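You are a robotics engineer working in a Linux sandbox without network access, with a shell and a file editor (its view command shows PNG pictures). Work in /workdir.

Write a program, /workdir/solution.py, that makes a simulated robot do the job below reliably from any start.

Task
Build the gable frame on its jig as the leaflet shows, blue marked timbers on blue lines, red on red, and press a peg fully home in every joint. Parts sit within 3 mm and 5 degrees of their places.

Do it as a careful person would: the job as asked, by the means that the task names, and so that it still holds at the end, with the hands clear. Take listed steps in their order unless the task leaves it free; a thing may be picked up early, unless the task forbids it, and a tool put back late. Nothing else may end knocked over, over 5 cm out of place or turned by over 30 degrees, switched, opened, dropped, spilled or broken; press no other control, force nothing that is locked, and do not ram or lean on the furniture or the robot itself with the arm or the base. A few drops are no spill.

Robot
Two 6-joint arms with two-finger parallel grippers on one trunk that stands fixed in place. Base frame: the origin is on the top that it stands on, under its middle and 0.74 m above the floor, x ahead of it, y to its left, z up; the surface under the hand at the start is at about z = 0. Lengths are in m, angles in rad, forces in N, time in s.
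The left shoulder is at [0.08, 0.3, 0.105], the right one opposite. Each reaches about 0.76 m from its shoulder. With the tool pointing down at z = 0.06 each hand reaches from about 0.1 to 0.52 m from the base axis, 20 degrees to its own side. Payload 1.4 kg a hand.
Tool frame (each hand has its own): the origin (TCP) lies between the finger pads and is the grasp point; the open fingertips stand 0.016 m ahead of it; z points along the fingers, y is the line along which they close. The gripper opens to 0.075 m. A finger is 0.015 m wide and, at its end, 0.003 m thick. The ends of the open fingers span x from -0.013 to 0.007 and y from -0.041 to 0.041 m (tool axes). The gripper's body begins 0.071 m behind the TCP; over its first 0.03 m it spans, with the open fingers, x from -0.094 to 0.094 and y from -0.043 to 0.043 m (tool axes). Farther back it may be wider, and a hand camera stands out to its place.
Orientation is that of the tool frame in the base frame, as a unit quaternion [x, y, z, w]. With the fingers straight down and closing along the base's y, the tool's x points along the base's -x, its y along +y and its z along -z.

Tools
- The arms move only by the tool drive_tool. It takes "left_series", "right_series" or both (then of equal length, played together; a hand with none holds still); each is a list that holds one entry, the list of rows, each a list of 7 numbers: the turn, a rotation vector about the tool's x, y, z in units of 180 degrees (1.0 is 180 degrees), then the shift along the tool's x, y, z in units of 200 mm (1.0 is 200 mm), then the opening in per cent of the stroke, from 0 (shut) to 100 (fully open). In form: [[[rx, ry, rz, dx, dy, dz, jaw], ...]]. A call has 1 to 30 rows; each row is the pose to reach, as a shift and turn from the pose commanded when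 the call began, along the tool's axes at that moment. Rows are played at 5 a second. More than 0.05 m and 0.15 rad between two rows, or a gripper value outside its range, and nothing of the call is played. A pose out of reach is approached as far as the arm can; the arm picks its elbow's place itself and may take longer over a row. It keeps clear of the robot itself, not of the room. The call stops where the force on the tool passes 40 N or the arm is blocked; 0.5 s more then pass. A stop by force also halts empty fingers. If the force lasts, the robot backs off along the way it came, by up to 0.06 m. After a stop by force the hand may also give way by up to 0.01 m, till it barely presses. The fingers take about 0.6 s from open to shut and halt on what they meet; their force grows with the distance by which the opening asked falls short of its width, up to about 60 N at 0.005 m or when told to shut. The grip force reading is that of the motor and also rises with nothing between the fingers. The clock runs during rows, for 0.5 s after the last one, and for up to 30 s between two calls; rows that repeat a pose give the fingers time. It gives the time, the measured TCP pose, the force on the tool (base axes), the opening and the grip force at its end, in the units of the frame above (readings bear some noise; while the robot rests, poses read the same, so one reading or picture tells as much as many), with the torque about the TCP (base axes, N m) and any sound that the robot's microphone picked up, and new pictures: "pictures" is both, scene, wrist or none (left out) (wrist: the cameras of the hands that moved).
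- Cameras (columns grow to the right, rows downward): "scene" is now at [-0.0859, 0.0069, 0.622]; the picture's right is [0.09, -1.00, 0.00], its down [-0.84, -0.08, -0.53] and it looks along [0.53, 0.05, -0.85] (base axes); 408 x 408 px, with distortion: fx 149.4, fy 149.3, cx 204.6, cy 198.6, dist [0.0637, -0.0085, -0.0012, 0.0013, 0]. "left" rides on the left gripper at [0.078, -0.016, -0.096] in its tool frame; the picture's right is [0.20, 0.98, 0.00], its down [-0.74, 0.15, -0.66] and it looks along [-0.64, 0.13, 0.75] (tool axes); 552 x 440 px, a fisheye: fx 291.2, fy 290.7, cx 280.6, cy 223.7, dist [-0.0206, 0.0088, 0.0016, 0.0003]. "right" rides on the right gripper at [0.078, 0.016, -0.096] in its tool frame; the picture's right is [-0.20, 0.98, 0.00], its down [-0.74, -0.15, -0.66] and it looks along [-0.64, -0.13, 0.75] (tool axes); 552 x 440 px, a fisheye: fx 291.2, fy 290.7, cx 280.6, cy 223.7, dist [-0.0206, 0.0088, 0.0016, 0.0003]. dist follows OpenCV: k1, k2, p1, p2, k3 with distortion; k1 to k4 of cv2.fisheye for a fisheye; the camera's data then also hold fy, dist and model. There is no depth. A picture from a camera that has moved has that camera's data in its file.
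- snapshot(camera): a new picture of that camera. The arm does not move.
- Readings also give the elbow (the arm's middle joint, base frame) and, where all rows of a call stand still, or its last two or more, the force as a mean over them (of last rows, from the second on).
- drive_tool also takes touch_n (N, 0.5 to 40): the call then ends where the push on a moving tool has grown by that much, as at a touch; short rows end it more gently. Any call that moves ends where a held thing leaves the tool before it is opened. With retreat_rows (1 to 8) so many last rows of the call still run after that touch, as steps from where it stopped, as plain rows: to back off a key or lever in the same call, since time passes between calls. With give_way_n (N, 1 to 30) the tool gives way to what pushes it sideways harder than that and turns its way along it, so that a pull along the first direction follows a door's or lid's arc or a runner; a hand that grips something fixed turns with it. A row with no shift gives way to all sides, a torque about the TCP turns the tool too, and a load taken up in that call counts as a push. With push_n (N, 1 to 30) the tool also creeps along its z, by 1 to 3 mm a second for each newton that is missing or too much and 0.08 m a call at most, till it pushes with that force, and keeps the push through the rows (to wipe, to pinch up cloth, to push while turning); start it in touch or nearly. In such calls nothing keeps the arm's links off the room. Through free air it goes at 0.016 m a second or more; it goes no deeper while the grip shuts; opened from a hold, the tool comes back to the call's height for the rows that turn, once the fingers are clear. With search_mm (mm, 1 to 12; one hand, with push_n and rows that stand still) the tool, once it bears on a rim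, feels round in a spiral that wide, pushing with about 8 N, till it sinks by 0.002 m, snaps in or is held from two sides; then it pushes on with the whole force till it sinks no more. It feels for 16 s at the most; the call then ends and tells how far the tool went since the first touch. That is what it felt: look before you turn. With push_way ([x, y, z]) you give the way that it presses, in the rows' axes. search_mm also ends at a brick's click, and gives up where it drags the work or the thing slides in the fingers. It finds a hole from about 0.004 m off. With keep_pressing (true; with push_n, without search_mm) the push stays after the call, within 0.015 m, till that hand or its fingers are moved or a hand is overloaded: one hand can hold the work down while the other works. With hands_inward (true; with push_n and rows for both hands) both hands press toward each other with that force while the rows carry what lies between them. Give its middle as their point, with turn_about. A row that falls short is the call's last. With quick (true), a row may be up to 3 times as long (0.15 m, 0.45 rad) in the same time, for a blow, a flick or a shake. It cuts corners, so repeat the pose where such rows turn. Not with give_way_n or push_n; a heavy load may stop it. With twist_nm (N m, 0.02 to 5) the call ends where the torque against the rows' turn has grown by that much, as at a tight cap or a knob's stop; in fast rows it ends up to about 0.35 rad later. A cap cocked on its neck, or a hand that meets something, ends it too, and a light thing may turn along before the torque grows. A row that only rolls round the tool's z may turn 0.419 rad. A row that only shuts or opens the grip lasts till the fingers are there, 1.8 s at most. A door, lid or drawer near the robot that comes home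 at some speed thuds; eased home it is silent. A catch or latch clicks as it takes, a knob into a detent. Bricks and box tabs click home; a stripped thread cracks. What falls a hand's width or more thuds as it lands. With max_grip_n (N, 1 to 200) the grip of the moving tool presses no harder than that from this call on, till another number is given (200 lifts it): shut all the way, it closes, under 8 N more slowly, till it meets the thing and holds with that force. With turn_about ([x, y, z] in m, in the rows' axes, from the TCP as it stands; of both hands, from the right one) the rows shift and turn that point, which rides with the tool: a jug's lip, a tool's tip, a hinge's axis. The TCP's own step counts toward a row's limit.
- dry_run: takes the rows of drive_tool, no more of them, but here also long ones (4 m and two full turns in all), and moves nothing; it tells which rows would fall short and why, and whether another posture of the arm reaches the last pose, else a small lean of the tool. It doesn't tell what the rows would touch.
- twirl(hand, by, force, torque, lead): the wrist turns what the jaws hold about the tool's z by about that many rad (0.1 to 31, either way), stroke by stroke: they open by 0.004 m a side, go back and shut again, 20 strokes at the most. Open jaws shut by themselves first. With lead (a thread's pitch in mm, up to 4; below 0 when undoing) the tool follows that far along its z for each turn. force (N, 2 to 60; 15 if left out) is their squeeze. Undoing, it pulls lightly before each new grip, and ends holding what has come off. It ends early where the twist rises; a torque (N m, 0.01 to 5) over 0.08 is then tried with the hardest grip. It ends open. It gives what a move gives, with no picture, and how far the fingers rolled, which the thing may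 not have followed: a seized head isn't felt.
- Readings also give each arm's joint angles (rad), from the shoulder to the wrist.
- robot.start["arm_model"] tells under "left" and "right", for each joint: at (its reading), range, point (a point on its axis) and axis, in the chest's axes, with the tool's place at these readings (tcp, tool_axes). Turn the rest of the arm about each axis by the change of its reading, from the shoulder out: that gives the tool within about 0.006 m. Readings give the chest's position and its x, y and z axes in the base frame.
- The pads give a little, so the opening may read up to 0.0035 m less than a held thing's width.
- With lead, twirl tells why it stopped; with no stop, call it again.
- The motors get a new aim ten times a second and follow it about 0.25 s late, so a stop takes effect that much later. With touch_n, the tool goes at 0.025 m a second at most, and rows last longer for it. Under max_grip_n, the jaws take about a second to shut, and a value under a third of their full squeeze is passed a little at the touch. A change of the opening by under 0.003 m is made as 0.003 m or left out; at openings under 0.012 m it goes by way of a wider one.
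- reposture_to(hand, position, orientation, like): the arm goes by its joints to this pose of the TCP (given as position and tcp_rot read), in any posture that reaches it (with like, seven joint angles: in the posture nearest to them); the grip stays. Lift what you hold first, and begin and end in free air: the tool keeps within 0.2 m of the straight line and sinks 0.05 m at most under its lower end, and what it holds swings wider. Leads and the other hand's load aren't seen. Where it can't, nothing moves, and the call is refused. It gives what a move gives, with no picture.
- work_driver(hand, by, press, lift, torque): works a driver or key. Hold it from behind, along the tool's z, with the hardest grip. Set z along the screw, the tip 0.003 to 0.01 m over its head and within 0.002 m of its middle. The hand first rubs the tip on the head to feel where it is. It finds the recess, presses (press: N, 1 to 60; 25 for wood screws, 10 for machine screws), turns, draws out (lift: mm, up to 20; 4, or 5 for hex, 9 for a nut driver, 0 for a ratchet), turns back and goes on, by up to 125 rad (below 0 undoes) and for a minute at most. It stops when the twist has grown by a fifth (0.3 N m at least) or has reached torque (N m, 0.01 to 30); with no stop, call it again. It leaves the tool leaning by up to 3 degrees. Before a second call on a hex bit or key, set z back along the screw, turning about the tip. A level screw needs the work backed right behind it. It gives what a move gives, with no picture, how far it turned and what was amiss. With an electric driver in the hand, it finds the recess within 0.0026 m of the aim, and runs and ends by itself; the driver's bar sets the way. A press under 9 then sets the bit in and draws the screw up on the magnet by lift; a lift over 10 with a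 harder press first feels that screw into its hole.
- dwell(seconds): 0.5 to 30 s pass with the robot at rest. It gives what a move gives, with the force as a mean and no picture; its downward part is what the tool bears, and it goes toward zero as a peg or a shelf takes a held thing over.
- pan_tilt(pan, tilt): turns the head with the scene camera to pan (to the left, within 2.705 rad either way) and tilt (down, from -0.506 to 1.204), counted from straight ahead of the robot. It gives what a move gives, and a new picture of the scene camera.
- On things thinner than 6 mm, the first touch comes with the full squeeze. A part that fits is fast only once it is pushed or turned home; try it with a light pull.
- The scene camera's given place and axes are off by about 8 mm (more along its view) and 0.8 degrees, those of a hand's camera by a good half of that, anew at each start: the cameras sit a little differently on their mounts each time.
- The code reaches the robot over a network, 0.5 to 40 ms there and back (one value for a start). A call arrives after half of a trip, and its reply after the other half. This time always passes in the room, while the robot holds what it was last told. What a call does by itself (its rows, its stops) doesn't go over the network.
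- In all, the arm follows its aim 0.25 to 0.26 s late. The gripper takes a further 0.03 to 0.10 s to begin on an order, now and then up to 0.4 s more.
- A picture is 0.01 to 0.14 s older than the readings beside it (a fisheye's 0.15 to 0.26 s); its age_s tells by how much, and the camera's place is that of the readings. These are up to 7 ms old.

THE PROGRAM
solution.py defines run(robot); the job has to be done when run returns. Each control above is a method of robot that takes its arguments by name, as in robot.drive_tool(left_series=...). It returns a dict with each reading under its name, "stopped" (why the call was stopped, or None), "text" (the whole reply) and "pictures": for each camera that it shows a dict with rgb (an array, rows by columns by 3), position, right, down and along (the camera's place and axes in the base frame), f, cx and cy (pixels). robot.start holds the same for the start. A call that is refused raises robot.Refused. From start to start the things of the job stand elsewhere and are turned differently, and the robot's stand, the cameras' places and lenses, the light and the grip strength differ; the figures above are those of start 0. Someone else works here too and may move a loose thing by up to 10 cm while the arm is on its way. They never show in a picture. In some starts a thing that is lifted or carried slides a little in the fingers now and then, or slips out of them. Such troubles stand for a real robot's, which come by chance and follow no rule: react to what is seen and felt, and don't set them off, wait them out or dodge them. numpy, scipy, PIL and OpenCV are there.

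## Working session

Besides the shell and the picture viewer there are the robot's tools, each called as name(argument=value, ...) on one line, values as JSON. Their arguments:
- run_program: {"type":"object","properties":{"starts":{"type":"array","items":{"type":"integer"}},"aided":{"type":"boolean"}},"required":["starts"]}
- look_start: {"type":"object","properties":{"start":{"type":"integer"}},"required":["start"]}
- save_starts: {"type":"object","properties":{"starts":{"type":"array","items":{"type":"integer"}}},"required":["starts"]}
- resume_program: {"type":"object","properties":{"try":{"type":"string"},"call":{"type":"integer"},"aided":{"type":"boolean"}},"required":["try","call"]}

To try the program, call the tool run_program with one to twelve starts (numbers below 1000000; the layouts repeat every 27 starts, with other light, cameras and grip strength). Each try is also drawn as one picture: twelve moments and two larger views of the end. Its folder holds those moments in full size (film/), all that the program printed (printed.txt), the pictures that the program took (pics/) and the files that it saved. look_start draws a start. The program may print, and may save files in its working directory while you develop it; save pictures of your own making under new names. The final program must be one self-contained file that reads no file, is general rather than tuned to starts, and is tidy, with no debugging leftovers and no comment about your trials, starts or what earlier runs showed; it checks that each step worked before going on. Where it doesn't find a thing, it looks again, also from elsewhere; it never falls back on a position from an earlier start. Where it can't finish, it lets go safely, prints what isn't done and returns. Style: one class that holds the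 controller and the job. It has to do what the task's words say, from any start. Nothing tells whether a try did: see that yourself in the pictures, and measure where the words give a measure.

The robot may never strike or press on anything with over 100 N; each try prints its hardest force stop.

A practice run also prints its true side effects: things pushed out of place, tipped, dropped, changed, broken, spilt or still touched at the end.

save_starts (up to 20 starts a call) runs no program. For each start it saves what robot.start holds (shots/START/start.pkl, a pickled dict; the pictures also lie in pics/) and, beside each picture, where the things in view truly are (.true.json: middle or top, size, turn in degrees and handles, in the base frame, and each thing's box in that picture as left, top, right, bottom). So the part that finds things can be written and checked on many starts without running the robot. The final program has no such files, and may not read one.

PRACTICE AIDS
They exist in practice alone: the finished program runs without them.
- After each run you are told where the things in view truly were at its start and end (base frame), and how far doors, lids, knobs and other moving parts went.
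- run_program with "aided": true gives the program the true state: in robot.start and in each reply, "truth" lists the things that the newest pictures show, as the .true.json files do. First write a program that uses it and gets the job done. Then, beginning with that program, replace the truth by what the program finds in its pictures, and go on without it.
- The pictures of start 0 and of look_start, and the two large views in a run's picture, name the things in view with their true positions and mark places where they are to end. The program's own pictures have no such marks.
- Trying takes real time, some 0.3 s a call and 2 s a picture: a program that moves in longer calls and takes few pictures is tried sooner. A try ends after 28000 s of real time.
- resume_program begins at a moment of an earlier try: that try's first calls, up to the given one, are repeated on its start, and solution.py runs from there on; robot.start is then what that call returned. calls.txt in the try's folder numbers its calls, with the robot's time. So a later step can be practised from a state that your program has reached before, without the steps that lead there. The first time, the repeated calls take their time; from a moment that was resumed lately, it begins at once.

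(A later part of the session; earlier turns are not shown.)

```bash
cd /workdir && ls src dev tmp runs | head -120 && wc -l src/* dev/*
```

```text
dev:
base0.py
base1.py
build.sh
cal1.py
cal2.py
cam.py
e1.py
e2.py
e3.py
e4.py
fake.py
fit5.py
hook.py
jigfit.py
kin.py
lib.py
mont.py
truth.py
x1.py
x2.py

runs:
002_start1
003_start0
004_start0
005_start0
005_start1
005_start2
005_start3
006_start0
006_start2
007_start0
008_start0
008_start1
008_start11
008_start12
008_start13
008_start2
008_start3
008_start4
008_start5
008_start6
008_start7
008_start8
009_start0

src:
a_geometry.py
b_parts.py
c_vision.py
d_control.py
e_motion.py
f_survey.py

tmp:
a.png
all.py
b.png
cal004.pkl
fake
fits.pkl
jig004.pkl
jig005_0.pkl
jig005_1.pkl
jig005_2.pkl
jig005_3.pkl
sight0.pkl
sight1.pkl
sight2.pkl
sight3.pkl
t1.py
t10.py
t11.py
t12.py
t2.py
t3.py
t4.py
t5.py
t6.py
t7.py
t8.py
t9.py
  196 src/a_geometry.py
  101 src/b_parts.py
  180 src/c_vision.py
  140 src/d_control.py
  156 src/e_motion.py
   32 src/f_survey.py
   33 dev/base0.py
   83 dev/base1.py
    4 dev/build.sh
   36 dev/cal1.py
   44 dev/cal2.py
   35 dev/cam.py
   15 dev/e1.py
   27 dev/e2.py
   25 dev/e3.py
   25 dev/e4.py
   25 dev/fake.py
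   10 dev/fit5.py
   46 dev/hook.py
   92 dev/jigfit.py
   22 dev/kin.py
   50 dev/lib.py
   10 dev/mont.py
    7 dev/truth.py
    9 dev/x1.py
   27 dev/x2.py
 1430 total
```

```bash
cd /workdir && cat src/a_geometry.py src/b_parts.py
```

```text
"""Builds the timber gable frame on its jig and presses a peg into every joint.

Both arms are first calibrated against the lines on the jig. Every timber and peg is then found
with the hand cameras, measured again in the hand, and steered to its place by sight.
Poses are 4x4 matrices in the base frame; twists are (rotation vector, shift) about a pivot.
"""
import itertools
from types import SimpleNamespace

import cv2
import numpy as np
from scipy.spatial.transform import Rotation

MM = 0.001
X, Y, Z = 0, 1, 2


# ---------------------------------------------------------------------------------- geometry

def spin(axis, angle):
    """Turn about one of the coordinate axes; takes arrays of angles too."""
    angle = np.asarray(angle, float)
    pose = np.zeros(angle.shape + (4, 4)) + np.eye(4)
    i, j = (axis + 1) % 3, (axis + 2) % 3
    pose[..., i, i] = pose[..., j, j] = np.cos(angle)
    pose[..., j, i], pose[..., i, j] = np.sin(angle), -np.sin(angle)
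    return pose


def shift(x=0.0, y=0.0, z=0.0):
    """Pure shift; takes arrays too."""
    step = np.stack(np.broadcast_arrays(x, y, z), -1)
    pose = np.zeros(step.shape[:-1] + (4, 4)) + np.eye(4)
    pose[..., :3, 3] = step
    return pose


def place(pose):
    return pose[..., :3, 3]


def heading(pose):
    return np.arctan2(pose[..., 1, 0], pose[..., 0, 0])


def level(pose, z):
    """The pose laid flat at height z."""
    return shift(pose[..., 0, 3], pose[..., 1, 3], z) @ spin(Z, heading(pose))


def apply(pose, points):
    return points @ np.swapaxes(pose[..., :3, :3], -1, -2) + pose[..., None, :3, 3]


def motion(twist, pivot):
    """The rigid motion that a twist about the pivot stands for."""
    twist = np.asarray(twist, float)
    pose = np.zeros(twist.shape[:-1] + (4, 4)) + np.eye(4)
    pose[..., :3, :3] = Rotation.from_rotvec(twist[..., :3]).as_matrix()
    pose[..., :3, 3] = pivot - pose[..., :3, :3] @ pivot + twist[..., 3:]
    return pose


def twist_between(start, end):
    """The twist about the start's origin that leads to the end."""
    turn = Rotation.from_matrix(end[..., :3, :3] @ np.swapaxes(start[..., :3, :3], -1, -2))
    return np.concatenate([turn.as_rotvec(), place(end) - place(start)], -1)


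def norm(vectors):
    return np.linalg.norm(vectors, axis=-1)


def unit(vectors):
    return vectors / (norm(vectors)[..., None] + 1e-12)


def spread(turns, shifts, frame=np.eye(4)):
    """Covariance of a twist from its standard deviations along the axes of a frame."""
    axes = np.kron(np.eye(2), frame[:3, :3])
    return axes @ np.diag(np.square(np.r_[turns, shifts])) @ axes.T


def around(corners, z, count=12):
    """Points at height z on the sides of a polygon, so many on each."""
    shares = np.linspace(0, 1, count, endpoint=False)[:, None, None]
    ring = (corners + (np.roll(corners, -1, 0) - corners) * shares).swapaxes(0, 1).reshape(-1, 2)
    return np.c_[ring, np.full(len(ring), z)]


def eased(length):
    """Shares of a way that is so many full steps long, with a soft start and a softer end."""
    count = int(np.ceil(length + min(1.5 * length, 2.2) + 1e-6))
    steps = np.minimum(1, np.minimum(0.5 * np.arange(1, count + 1), 0.15 * 2.0**np.arange(count)[::-1]))
    return np.cumsum(steps) / steps.sum()


inv = np.linalg.inv


# -------------------------------------------------------------------------------------- arms

SIDE = {"left": 1, "right": -1}
LOWER = np.array([-2.5, -1.53, 0.5, -1.5359, -1.5359, -2.059])  # the elbow is never let straight
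UPPER = np.array([2.5, 2.05, 3.05, 1.5359, 1.5359, 2.059])
JOINT_AXES = (Z, Y, Y, Y, Z, Z)
SHOULDER, UPPER_ARM, FOREARM, ELBOW_RISE, WRIST = 0.02, 0.264, 0.245, 0.06, 0.074
FLANGE = shift(0.044, 0, 0.1663)
STROKE = 0.075
DOWN = spin(Y, np.pi)
# Sections of a finger in the tool frame (mm): z, from x, to x, thickness.
FINGER = ((16, -8, 6, 3), (-8, -18, 7, 9), (-50, -47, 8, 31), (-66, -58, 8, 31))


def arm_base(hand):
    return np.array([0.06, 0.3 * SIDE[hand], 0.105])


def links(hand, q):
    """The frames of the six joints and of the tool."""
    q = np.moveaxis(q, -1, 0)
    steps = (shift(*arm_base(hand)) @ spin(Z, q[0]),
             shift(SHOULDER) @ spin(Y, q[1]),
             shift(z=UPPER_ARM) @ spin(Y, q[2] - np.pi / 2),
             shift(FOREARM, 0, ELBOW_RISE) @ spin(Y, q[3]),
             shift(WRIST) @ spin(Z, q[4]),
             spin(Y, np.pi / 2) @ spin(Z, q[5]),
             FLANGE)
    return list(itertools.accumulate(steps, np.matmul))


def forward(hand, q):
    return links(hand, q)[-1]


def inverse(hand, tool):
    """Joint angles for a tool pose; NaN where the arm is too short."""
    wrist = place(tool @ inv(FLANGE)) - arm_base(hand)
    yaw = np.arctan2(wrist[..., 1], wrist[..., 0])
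    local = spin(Z, -yaw) @ tool
    bend = np.arcsin(np.clip(local[..., 1, 2], -1, 1))
    pitch = np.arctan2(-local[..., 2, 2], local[..., 0, 2])
    out = norm(wrist[..., :2]) - SHOULDER - WRIST * np.cos(pitch)
    up = wrist[..., 2] + WRIST * np.sin(pitch)
    span, fore = np.hypot(out, up), np.hypot(FOREARM, ELBOW_RISE)
    with np.errstate(invalid="ignore"):
        lift = np.arctan2(out, up) - np.arccos((UPPER_ARM**2 + span**2 - fore**2) / (2 * UPPER_ARM * span))
        elbow = np.arccos((span**2 - UPPER_ARM**2 - fore**2) / (2 * UPPER_ARM * fore))
    elbow = elbow + np.arctan2(ELBOW_RISE, FOREARM)
    roll = heading(spin(Y, -np.pi / 2) @ spin(Z, -bend) @ spin(Y, -pitch) @ local)
    return np.stack([yaw, lift, elbow, pitch - lift - elbow + np.pi / 2, bend, roll], -1)


def slack(q):
    """How far the joints are from their limits; negative where the pose is out of reach."""
    return np.nan_to_num(np.minimum(q - LOWER, UPPER - q).min(-1), nan=-1.0)


def jacobian(hand, q, pivot):
    """Twist about the pivot for each joint, as columns."""
    frames = links(hand, q)
    axes = np.stack([frame[..., :3, axis] for frame, axis in zip(frames, JOINT_AXES)], -2)
    levers = pivot[..., None, :] - np.stack([place(frame) for frame in frames[:6]], -2)
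    return np.swapaxes(np.concatenate([axes, np.cross(axes, levers)], -1), -1, -2)


def gravity_torque(hand, q):
    """Rough torque of the arm's own weight on each joint, which makes the links sag."""
    frames = links(hand, q)
    torque = 0.0
    for last, centre, mass in ((1, (0, 0, 0.13), 1.4), (2, (0.12, 0, 0.03), 1.0),
                               (3, (0.05, 0, 0), 0.7), (5, (0, 0, 0.07), 0.75)):
        lift = jacobian(hand, q, place(frames[last] @ shift(*centre)))[..., 5, :]
        torque = torque - 9.81 * mass * lift * (np.arange(6) <= last)
    return torque


def upright(hand, position, pitch=0.0, roll=0.0, lean=0.0):
    """A tool pose that points down, then is pitched away from its arm, leaned and rolled."""
    position = np.asarray(position, float)
    out = position - arm_base(hand)
    return (shift(*np.moveaxis(position, -1, 0)) @ spin(Z, np.arctan2(out[..., 1], out[..., 0]))
            @ spin(Y, -np.asarray(pitch)) @ spin(X, lean) @ DOWN @ spin(Z, roll))


def gripper_solids(opening):
    """The fingers and the gripper's body in the tool frame, each as two rings of points."""
    def ring(z, x0, x1, y0, y1):
        return around(np.array([(x0, y0), (x1, y0), (x1, y1), (x0, y1)]) * MM, z * MM, 3)

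    solids = [np.vstack([ring(-66, -94, 14, -48, 48), ring(-110, -94, 14, -48, 48)])]
    for side in (-1, 1):
        rings = [ring(z, x0, x1, side * opening / MM / 2, side * (opening / MM / 2 + thick))
                 for z, x0, x1, thick in FINGER]
        solids += [np.vstack(pair) for pair in zip(rings, rings[1:])]
    return solids


# ------------------------------------------------------------------------------ jig and parts
# The jig's frame lies on its top face in the middle of the tie beam, with x toward the apex and
# y toward the blue side. A timber's frame lies in the middle of its top face, x along it.

HALF, HEIGHT = 11 * MM, 20 * MM
HOLE_RADIUS, NOTCH_PLAY, MARK_HALF = 4.2 * MM, 0.5 * MM, (11 * MM, 8.5 * MM)
BOARD = np.array([[-153, -204], [185, -204], [185, 204], [-153, 204]]) * MM
BOARD_TOP = 12 * MM
PINS = np.array([(x, side * y) for side in (1, -1)
                 for x, y in ((0, 191), (-17, 135), (17, 75), (-121, 88), (-121, 122))]) * MM
RED, WHITE, BLUE, WOOD, OAK = range(5)

# In the leaflet's order: middle (mm) and heading (degrees) on the jig, length along the centre
# line (mm), slant of the two ends, colour, and place of the mark (mm).
TIMBERS = {
    "tie beam": ((0, 0), 90, 370, (0, 0), WHITE, None),
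    "blue post": ((-62, 105), 0, 146, (0, 0), BLUE, -55),
    "red post": ((-62, -105), 0, 146, (0, 0), RED, -55),
    "blue brace": ((-32.5, 72.5), -45, 123, (1, -1), BLUE, 0),
    "red brace": ((-32.5, -72.5), 45, 123, (-1, 1), RED, 0),
    "blue rafter": ((62.3, 87.7), -45, 270, (0, 0), BLUE, -28),
    "red rafter": ((62.3, -87.7), 45, 270, (0, 0), RED, -28),
    "collar beam": ((72, 0), 90, 187.1, (-1, 1), WHITE, None),
}
# Lower timber, upper timber, and the place of the peg on the jig (mm).
JOINTS = [("blue rafter", "red rafter", (150, 0))] + [
    (lower.format(colour), upper.format(colour), (x, side * y))
    for lower, upper, x, y in (("{} rafter", "collar beam", 72, 78), ("tie beam", "{} rafter", 0, 150),
                               ("tie beam", "{} post", 0, 105), ("tie beam", "{} brace", 0, 40),
                               ("{} post", "{} brace", -65, 105))
    for colour, side in (("red", -1), ("blue", 1))]


def trace(corners, z, channel, step=3 * MM, skip=()):
    """Edge points round a polygon, as rows of place, direction and picture channel.

    The brighter side of an edge lies to the left of its direction."""
    rows = []
    for i, (a, b) in enumerate(zip(corners, np.roll(corners, -1, 0))):
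        count = int(norm(b - a) / step)
        if i not in skip and count > 2:
            for share in (np.arange(1, count - 1) + 0.5) / count:
                rows.append([*(a + (b - a) * share), z, *unit(b - a), 0, channel])
    return np.array(rows).reshape(-1, 7)


def rim(centre, count=16):
    """Edge points round a peg hole."""
    angle = np.arange(count) * 2 * np.pi / count
    out = np.stack([np.cos(angle), np.sin(angle), 0 * angle], -1)
    return np.c_[centre + HOLE_RADIUS * out, np.cross(out, [0, 0, 1]), np.full(count, WOOD)]


def moved(pose, edges):
    return np.c_[apply(pose, edges[:, :3]), edges[:, 3:6] @ pose[:3, :3].T, edges[:, 6]]


def strip(start, end):
    """Corners of a stretch of timber between two cuts, each given as place and slant."""
    return np.array([(at + slant * y, y) for (at, slant), y in
                     ((start, -HALF), (end, -HALF), (end, HALF), (start, HALF))])


def timber_model(name):
    """Outline, holes, notches and visible edges of a timber, and its seat on the jig."""
    middle, angle, length, slants, colour, mark = TIMBERS[name]
    seat = shift(*np.multiply(middle, MM), HEIGHT) @ spin(Z, np.radians(angle))
    ends = [(-length * MM / 2, slants[0]), (length * MM / 2, slants[1])]
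    holes, cuts, mates = [], list(ends), []
    for lower, upper, at in JOINTS:
        if name in (lower, upper):
            along = (inv(seat) @ [*np.multiply(at, MM), 0, 1])[0]
            holes.append((along, 0, -HEIGHT / 2 if name == lower else 0))
            mates.append(upper if name == lower else lower)
            if name == lower:
                cross = np.radians(TIMBERS[upper][1] - angle)
                reach = (HALF + NOTCH_PLAY) / abs(np.sin(cross))
                cuts += [(min(along + way * reach, ends[1][0]), 1 / np.tan(cross)) for way in (-1, 1)]
    cuts.sort()
    faces = [strip(a, b) for a, b in zip(cuts[::2], cuts[1::2]) if b[0] - a[0] > MM]
    edges = np.vstack([trace(face, 0, WOOD) for face in faces])
    if mark is not None:
        mark = mark * MM
        corners = np.array([(-1, -1), (-1, 1), (1, 1), (1, -1)]) * MARK_HALF + (mark, 0)
        edges = np.vstack([edges[np.abs(edges[:, 0] - mark) > MARK_HALF[0] + 2 * MM],
                           trace(corners, 0, WOOD, 2 * MM, skip=(1, 3))])
    edges = np.vstack([edges] + [rim(hole) for hole in holes])
    return SimpleNamespace(name=name, seat=seat, outline=strip(*ends), faces=faces, edges=edges,
                           holes=np.array(holes), mates=mates, colour=colour, mark=mark,
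                           length=length * MM, height=HEIGHT, pose=None, seated=False)


def jig_lines(timbers):
    """Points on the outlines that are drawn on the jig, away from their crossings."""
    outlines = [(t.seat @ shift(z=-HEIGHT), t) for t in timbers]
    lines = np.vstack([moved(pose, trace(t.outline, 0, t.colour, 4 * MM)) for pose, t in outlines])
    dense = np.vstack([moved(pose, trace(t.outline, 0, t.colour, MM)) for pose, t in outlines])
    other = (np.abs(lines[:, 3:6] @ dense[:, 3:6].T) < 0.9) | (lines[:, 6:] != dense[:, 6])
    return lines[~(other & (norm(lines[:, None, :2] - dense[:, :2]) < 4.5 * MM)).any(1)]
```

```bash
cd /workdir && cat src/c_vision.py src/d_control.py
```

```text
# ------------------------------------------------------------------------------------ vision

def camera_pose(picture):
    pose = shift(*picture["position"])
    pose[:3, :3] = Rotation.from_matrix(np.transpose([picture[k] for k in ("right", "down", "along")])).as_matrix()
    return pose


def project(view, points):
    """Pixels of points of the base frame."""
    lens, k = view.picture, view.picture["dist"]
    x, y, z = np.moveaxis((points - place(view.pose)) @ view.pose[:3, :3], -1, 0)
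    if lens["model"] == "fisheye":
        radius = np.hypot(x, y) + 1e-12
        angle = np.minimum(np.arctan2(radius, z), 1.7)
        scale = angle * np.polyval([*k[::-1], 1], angle**2) / radius
    else:
        z = np.maximum(z, MM)
        scale = np.polyval([k[1], k[0], 1], np.minimum((x * x + y * y) / (z * z), 4)) / z
    return np.stack([lens["cx"] + lens["f"] * x * scale, lens["cy"] + lens["fy"] * y * scale], -1)


def unproject(view, pixels, z):
    """Where the rays of a hand camera's pixels meet the level z."""
    lens = view.picture
    flat = (np.asarray(pixels, float) - (lens["cx"], lens["cy"])) / (lens["f"], lens["fy"])
    angle = bent = norm(flat)[..., None]
    for _ in range(4):
        angle = bent / np.polyval([*lens["dist"][::-1], 1], angle**2)
    rays = np.concatenate([np.sin(angle) * unit(flat), np.cos(angle)], -1) @ view.pose[:3, :3].T
    return place(view.pose) + rays * (z - view.pose[2, 3]) / np.minimum(rays[..., 2:], -1e-3)


def sample(image, pixels):
    """Values of an image at any array of pixels; zero outside of it."""
    count = pixels.size // 2
    flat = np.resize(pixels.astype(np.float32), (count // 1024 + 1, 1024, 2))
    values = cv2.remap(image, flat, None, cv2.INTER_LINEAR).reshape(-1, *image.shape[2:])
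    return values[:count].reshape(pixels.shape[:-1] + image.shape[2:])


def blur(image, sigma):
    return cv2.GaussianBlur(image, (0, 0), sigma)


def channels(rgb):
    """One value for each kind of edge: red, white and blue lines, pale wood, and reddish oak."""
    red, green, blue = np.moveaxis(rgb, -1, 0)
    return np.stack([red, green, blue, (red + green) / 2, (red - green) / (red + green + 8)])


def colours(view, pixels):
    return sample(view.picture["rgb"].astype(np.float32), pixels)


def visible(view, points):
    return sample(view.free, project(view, points)) > 0


def line_maps(rgb):
    """How much each pixel looks like a thin red, white or blue line."""
    logs = blur(np.log(rgb.astype(np.float32) + 8), 0.8)
    red, green, blue = np.moveaxis(cv2.morphologyEx(logs, cv2.MORPH_TOPHAT, np.ones((9, 9), np.uint8)), -1, 0)
    return np.clip(np.dstack([2 * (red - 0.7 * blue - 0.08), (np.minimum(red, green) - 0.15) * (blue > 0.6 * red),
                              1.5 * (blue - red - 0.08)]), 0, 1)


def prism(thing, pose):
    """Two rings of points, round the top and the bottom of a flat thing."""
    return apply(pose, np.vstack([around(thing.outline, z) for z in (0, -thing.height)]))


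def hide(view, free, solids, margin=3):
    """A copy of the mask of free pixels, without what these prisms cover."""
    free = free.copy()
    for solid in solids:
        top, bottom = np.split(np.round(project(view, solid)).astype(np.int32), 2)
        sides = np.stack([top, np.roll(top, -1, 0), np.roll(bottom, -1, 0), bottom], 1)
        for polygon in (top, bottom, *sides):
            cv2.fillPoly(free, [polygon], 0)
        cv2.polylines(free, [top, bottom, *sides], True, 0, 2 * margin)
    return free


def find_edges(view, edges, radius):
    """Looks across each edge point for its edge: gives pixels, normals and contrasts."""
    pixels = project(view, edges[:, :3])
    along = unit(project(view, edges[:, :3] + MM * edges[:, 3:6]) - pixels)
    normal = np.c_[along[:, 1], -along[:, 0]]
    offsets = np.arange(-radius - 4, radius + 4.1, 0.5)
    grid = (pixels[:, None, None] + normal[:, None, None] * offsets[:, None, None]
            + along[:, None, None] * np.array([[-1.5], [0], [1.5]]))
    taps = np.arange(-8, 9) / 2
    ridge = (1 - (taps / 1.6)**2) * np.exp(-(taps / 1.6)**2 / 2)
    response = np.zeros((len(edges), len(offsets) - 16), np.float32)
    for channel in np.unique(edges[:, 6]).astype(int):
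        rows = edges[:, 6] == channel
        kernel = ridge - ridge.mean() if channel < WOOD else taps * np.exp(-taps**2 / 1.5)
        profile = channels(colours(view, grid[rows]).mean(2))[channel]
        scale = 0.5 if channel == OAK else profile.max(1, keepdims=True) + 10
        response[rows] = cv2.filter2D(profile / scale, -1, kernel[None] / kernel[kernel > 0].sum())[:, 8:-8]
    offsets = offsets[9:-9]
    before, middle, after = response[:, :-2], response[:, 1:-1], response[:, 2:]
    peaks = middle * (middle >= before) * (middle >= after)
    best = np.arange(len(edges)), (peaks * np.exp(-(offsets / radius)**2)).argmax(1)
    fine = (before[best] - after[best]) / np.minimum(before[best] - 2 * middle[best] + after[best], -1e-6) / 4
    return pixels + normal * (offsets[best[1]] + np.clip(fine, -0.5, 0.5))[:, None], normal, peaks[best]


def fit_edges(view, edges, free, pivot, cov, radii=(8, 4, 2.5, 2.5)):
    """Moves a set of edge points onto their edges in the picture, within a prior covariance.

    Gives the motion, its covariance, and the number and the share of the visible points that fit."""
    twist, prior = np.zeros(6), inv(cov)
    fit = SimpleNamespace(motion=np.eye(4), cov=cov, count=0, share=0.0)
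    for radius in radii:
        pixels = project(view, apply(fit.motion, edges[:, :3]))
        seen = edges[sample(free, pixels) > 0]
        if len(seen) < 6:
            return SimpleNamespace(motion=np.eye(4), cov=cov, count=0, share=0.0)
        found, normal, contrast = find_edges(view, moved(fit.motion, seen), radius)
        for _ in range(4):
            points = apply(fit.motion, seen[:, :3])
            nudged = project(view, points + np.vstack([np.zeros(3), 1e-5 * np.eye(3)])[:, None])
            miss, *rest = ((found - nudged) * normal).sum(-1)
            slope = (miss - rest).T / 1e-5
            rows = np.c_[np.cross(points - pivot - twist[3:], slope), slope]
            weight = np.clip(contrast / 0.08 - 0.5, 0, 1) / (1 + (miss / (radius / 5))**2)
            fit.cov = inv(rows.T @ (rows * weight[:, None]) + prior)
            twist = twist + fit.cov @ (rows.T @ (weight * miss) - prior @ twist)
            fit.motion = motion(twist, pivot)
        fit.count = int(((contrast > 0.06) & (np.abs(miss) < 1.0)).sum())
        fit.share = fit.count / len(seen)
    return fit


def search_lines(view, lines, cov, rng):
    """Coarse search for the motion about the camera that puts the jig's lines onto the picture's."""
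    maps, pivot, lines = line_maps(view.picture["rgb"]) * view.free[..., None], place(view.pose), lines[::2]
    root = np.linalg.cholesky(cov)
    twists, scale = 1.2 * rng.normal(size=(5000, 6)) @ root.T, 0.4
    for sigma in (5, 4, 4, 3, 3, 2, 2, 1.5):
        values = sample(blur(maps, sigma), project(view, apply(motion(twists, pivot), lines[:, :3])))
        score = np.sqrt(values[:, np.arange(len(lines)), lines[:, 6].astype(int)]).sum(1)
        best = twists[np.argsort(-score)[:40]]
        twists = np.vstack([best, np.repeat(best, 25, 0) + scale * rng.normal(size=(1000, 6)) @ root.T])
        scale *= 0.7
    return motion(twists[0], pivot)


def top_view(view, image, bounds, z, step):
    """The image as seen from above on the level z; rows run along x and columns along y."""
    (x0, x1), (y0, y1) = bounds
    xs, ys = np.meshgrid(np.arange(x0, x1, step), np.arange(y0, y1, step), indexing="ij")
    points = np.dstack([xs, ys, np.full_like(xs, z)])
    return sample(image, project(view, points)), points


def spot_jig(picture):
    """Rough place and heading of the jig: in the scene picture it is darker than all four sides round it."""
    step = 4 * MM
    view = SimpleNamespace(picture=picture, pose=camera_pose(picture))
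    shade, points = top_view(view, np.log(picture["rgb"][..., 1].astype(np.float32) + 8),
                             ((0.0, 0.9), (-0.5, 0.6)), BOARD_TOP, step)
    shade = np.clip(shade, *np.percentile(shade[20:150, 50:-50], (15, 55)))
    offsets = np.moveaxis(np.mgrid[-80:81, -80:81], 0, -1) * step
    found = []
    for angle in np.radians(np.arange(-20, 21, 2)):
        local = offsets @ spin(Z, angle)[:2, :2]
        beyond = np.dstack([BOARD.min(0) - local, local - BOARD.max(0)])
        depth, side = beyond.max(-1), beyond.argmax(-1)
        score = 0.0
        for nearest in (side == i for i in range(4)):
            inner, outer = nearest & (depth < 0) & (depth > -24 * MM), nearest & (depth > 0) & (depth < 16 * MM)
            score = score + np.sqrt(np.maximum(cv2.filter2D(shade, -1, outer / outer.sum() - inner / inner.sum()), 0))
        cell = np.unravel_index(score.argmax(), score.shape)
        found.append((score[cell], *points[cell][:2], angle))
    return np.array(max(found)[1:])


# -------------------------------------------------------------------------------- controller

DRAG = np.array([4, 12, 11, 7, 7, 6]) * MM  # how far each joint trails its aim (rad)
BACKLASH = 2 * MM  # how far a link trails its motor (rad)
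JOINT_NOISE = 1.5 * MM  # what the calibration leaves unexplained in a joint (rad)
# Prior spread of an arm's calibration: joint offsets, sag per N m, camera mount, and the arm's stand.
ARM_PRIOR = np.r_[0.02, 0.02, 0.02, 0.05, 0.03, 0.05, np.full(6, 0.003),
                  np.repeat([0.006, 0.003], 3), 0.008, 0.012, 0.005, 0.005, 0.003, 0.002]
JIG_PRIOR = np.array([0.025, 0.02, 0.05])
# Where the tool stands for the calibration: x, y toward the arm's own side and z over the jig, roll and lean.
CALIBRATION_POSES = [(0.0, 0.04, 0.15, 0.0, 0.0), (0.02, 0.12, 0.08, 0.8, 0.25), (-0.04, 0.08, 0.1, 1.7, 0.0),
                     (-0.06, -0.08, 0.08, 0.7, -0.3), (0.02, -0.1, 0.1, -0.3, 0.0), (0.11, 0.03, 0.07, -0.9, 0.2),
                     (0.02, 0.08, 0.12, -1.7, -0.2), (-0.06, 0.13, 0.07, -0.8, 0.0)]
TRAVEL_FLOOR = 0.055  # nothing on the table or the jig reaches this high


class Trouble(Exception):
    """A step did not go as planned."""


class GableBuilder:
    """Holds the controller of both arms and does the job with it."""

    def __init__(self, robot):
        self.robot = robot
        self.reply = robot.start
        self.rng = np.random.default_rng(0)
        self.timbers = {name: timber_model(name) for name in TIMBERS}
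        self.lines = jig_lines(self.timbers.values())
        self.arms = [self.new_arm(hand, 3 + len(ARM_PRIOR) * i) for i, hand in enumerate(SIDE)]
        self.left, self.right = self.arms
        self.guess = np.r_[spot_jig(robot.start["pictures"]["scene"]), 0 * ARM_PRIOR, 0 * ARM_PRIOR]
        self.prior = np.diag(np.r_[JIG_PRIOR, ARM_PRIOR, ARM_PRIOR]**2)
        self.calibration, self.calibration_cov = self.guess.copy(), self.prior
        self.sightings = []

    def new_arm(self, hand, first):
        tool = self.read_pose(hand)
        q, picture = inverse(hand, tool), self.reply["pictures"][hand]
        return SimpleNamespace(hand=hand, q=q, want=q, aim=q, way=np.zeros(6), synced=False, opening=STROKE,
                               width=STROKE, held=None, grip=None, unknowns=slice(first, first + len(ARM_PRIOR)),
                               lens=picture, mount=inv(tool) @ camera_pose(picture))

    def read_pose(self, hand):
        pose = shift(*self.reply[hand + "_position"])
        pose[:3, :3] = Rotation.from_quat(self.reply[hand + "_tcp_rot"]).as_matrix()
        return pose

    # ---- the calibrated model

    @property
    def jig(self):
        return shift(*self.calibration[:2], BOARD_TOP) @ spin(Z, self.calibration[2])

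    def bias(self, arm, q):
        """True joint angles less the read ones."""
        offsets, sag, _, _ = np.split(self.calibration[arm.unknowns], 4)
        return offsets + sag * gravity_torque(arm.hand, q)

    def stand(self, arm):
        """How the whole arm stands off its nominal pose."""
        return motion(self.calibration[arm.unknowns][18:], arm_base(arm.hand))

    def joints(self, arm, tool):
        """The joint readings at which the tool truly has this pose."""
        q = inverse(arm.hand, inv(self.stand(arm)) @ tool)
        return q - self.bias(arm, q - self.calibration[arm.unknowns][:6])

    def link_angles(self, arm):
        return arm.q + BACKLASH * np.clip((arm.q - arm.aim) / DRAG, -1, 1)

    def tool(self, arm, q=None):
        """The tool's true pose, now or at these joint readings."""
        q = self.link_angles(arm) if q is None else q
        return self.stand(arm) @ forward(arm.hand, q + self.bias(arm, q))

    def mount(self, arm):
        """The camera's true pose in the tool frame."""
        return motion(self.calibration[arm.unknowns][12:18], place(arm.mount)) @ arm.mount

    def camera_model(self, arm, q):
        """The camera's pose, its slope against the calibration, and its noise, relative to the jig."""
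        tool = self.tool(arm, q)
        camera = tool @ self.mount(arm)
        joints = jacobian(arm.hand, q + self.bias(arm, q), place(camera))
        slope = np.zeros((6, len(self.calibration)))
        stand = np.eye(6)
        stand[3:, :3] = np.cross(np.eye(3), place(camera) - arm_base(arm.hand)).T
        slope[:, arm.unknowns] = np.c_[joints, joints * gravity_torque(arm.hand, q),
                                       np.kron(np.eye(2), tool[:3, :3]), stand]
        slope[3:5, :2] = -np.eye(2)
        slope[:, 2] = -np.r_[0, 0, 1, np.cross([0, 0, 1], place(camera) - place(self.jig))]
        return camera, slope, JOINT_NOISE**2 * joints @ joints.T + spread([5e-4] * 3, [2e-4] * 3)

    def refit(self):
        """Fits the jig's pose and both arms' errors to all sightings of the jig."""
        for _ in range(4):
            information = inv(self.prior)
            pull = information @ (self.guess - self.calibration)
            for arm, q, seen, cov in self.sightings:
                camera, slope, noise = self.camera_model(arm, q)
                miss, weight = twist_between(camera, self.jig @ seen), inv(cov + noise)
                information += slope.T @ weight @ slope
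                pull += slope.T @ weight @ miss
            self.calibration_cov = inv(information)
            self.calibration = self.calibration + self.calibration_cov @ pull

    # ---- seeing

    def make_view(self, arm, picture):
        """A picture with the camera's pose, the doubt in that pose, and the pixels that the gripper leaves free."""
        pose, slope, noise = self.camera_model(arm, self.link_angles(arm))
        view = SimpleNamespace(picture=picture, pose=pose, arm=arm, cov=slope @ self.calibration_cov @ slope.T + noise)
        view.free = self.free_pixels(view, self.view_tool(view), arm.width)
        return view

    @staticmethod
    def free_pixels(view, tool, opening):
        rows, columns = np.indices(view.picture["rgb"].shape[:2])
        inside = np.hypot(columns - view.picture["cx"], rows - view.picture["cy"]) < 295
        return hide(view, np.pad(inside[6:-6, 6:-6], 6).astype(np.uint8),
                    [apply(tool, solid) for solid in gripper_solids(opening)])

    def view_tool(self, view):
        return view.pose @ inv(self.mount(view.arm))

    def sight_jig(self, view):
        """Adds a view of the bare jig to the calibration; tells whether the jig was seen."""
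        lines = moved(self.jig, self.lines)
        if len(self.sightings) < 3 or np.trace(view.cov[:3, :3]) > 0.008**2:
            view.pose = inv(search_lines(view, lines, view.cov, self.rng)) @ view.pose
        fit = fit_edges(view, lines, view.free, place(view.pose), spread([0.02] * 3, [0.005] * 3), (6, 4, 2.5, 2.5))
        view.pose = inv(fit.motion) @ view.pose
        if fit.count < 80 or fit.share < 0.6:
            return False
        self.sightings.append((view.arm, self.link_angles(view.arm), inv(self.jig) @ view.pose, fit.cov))
        self.refit()
        return True
```

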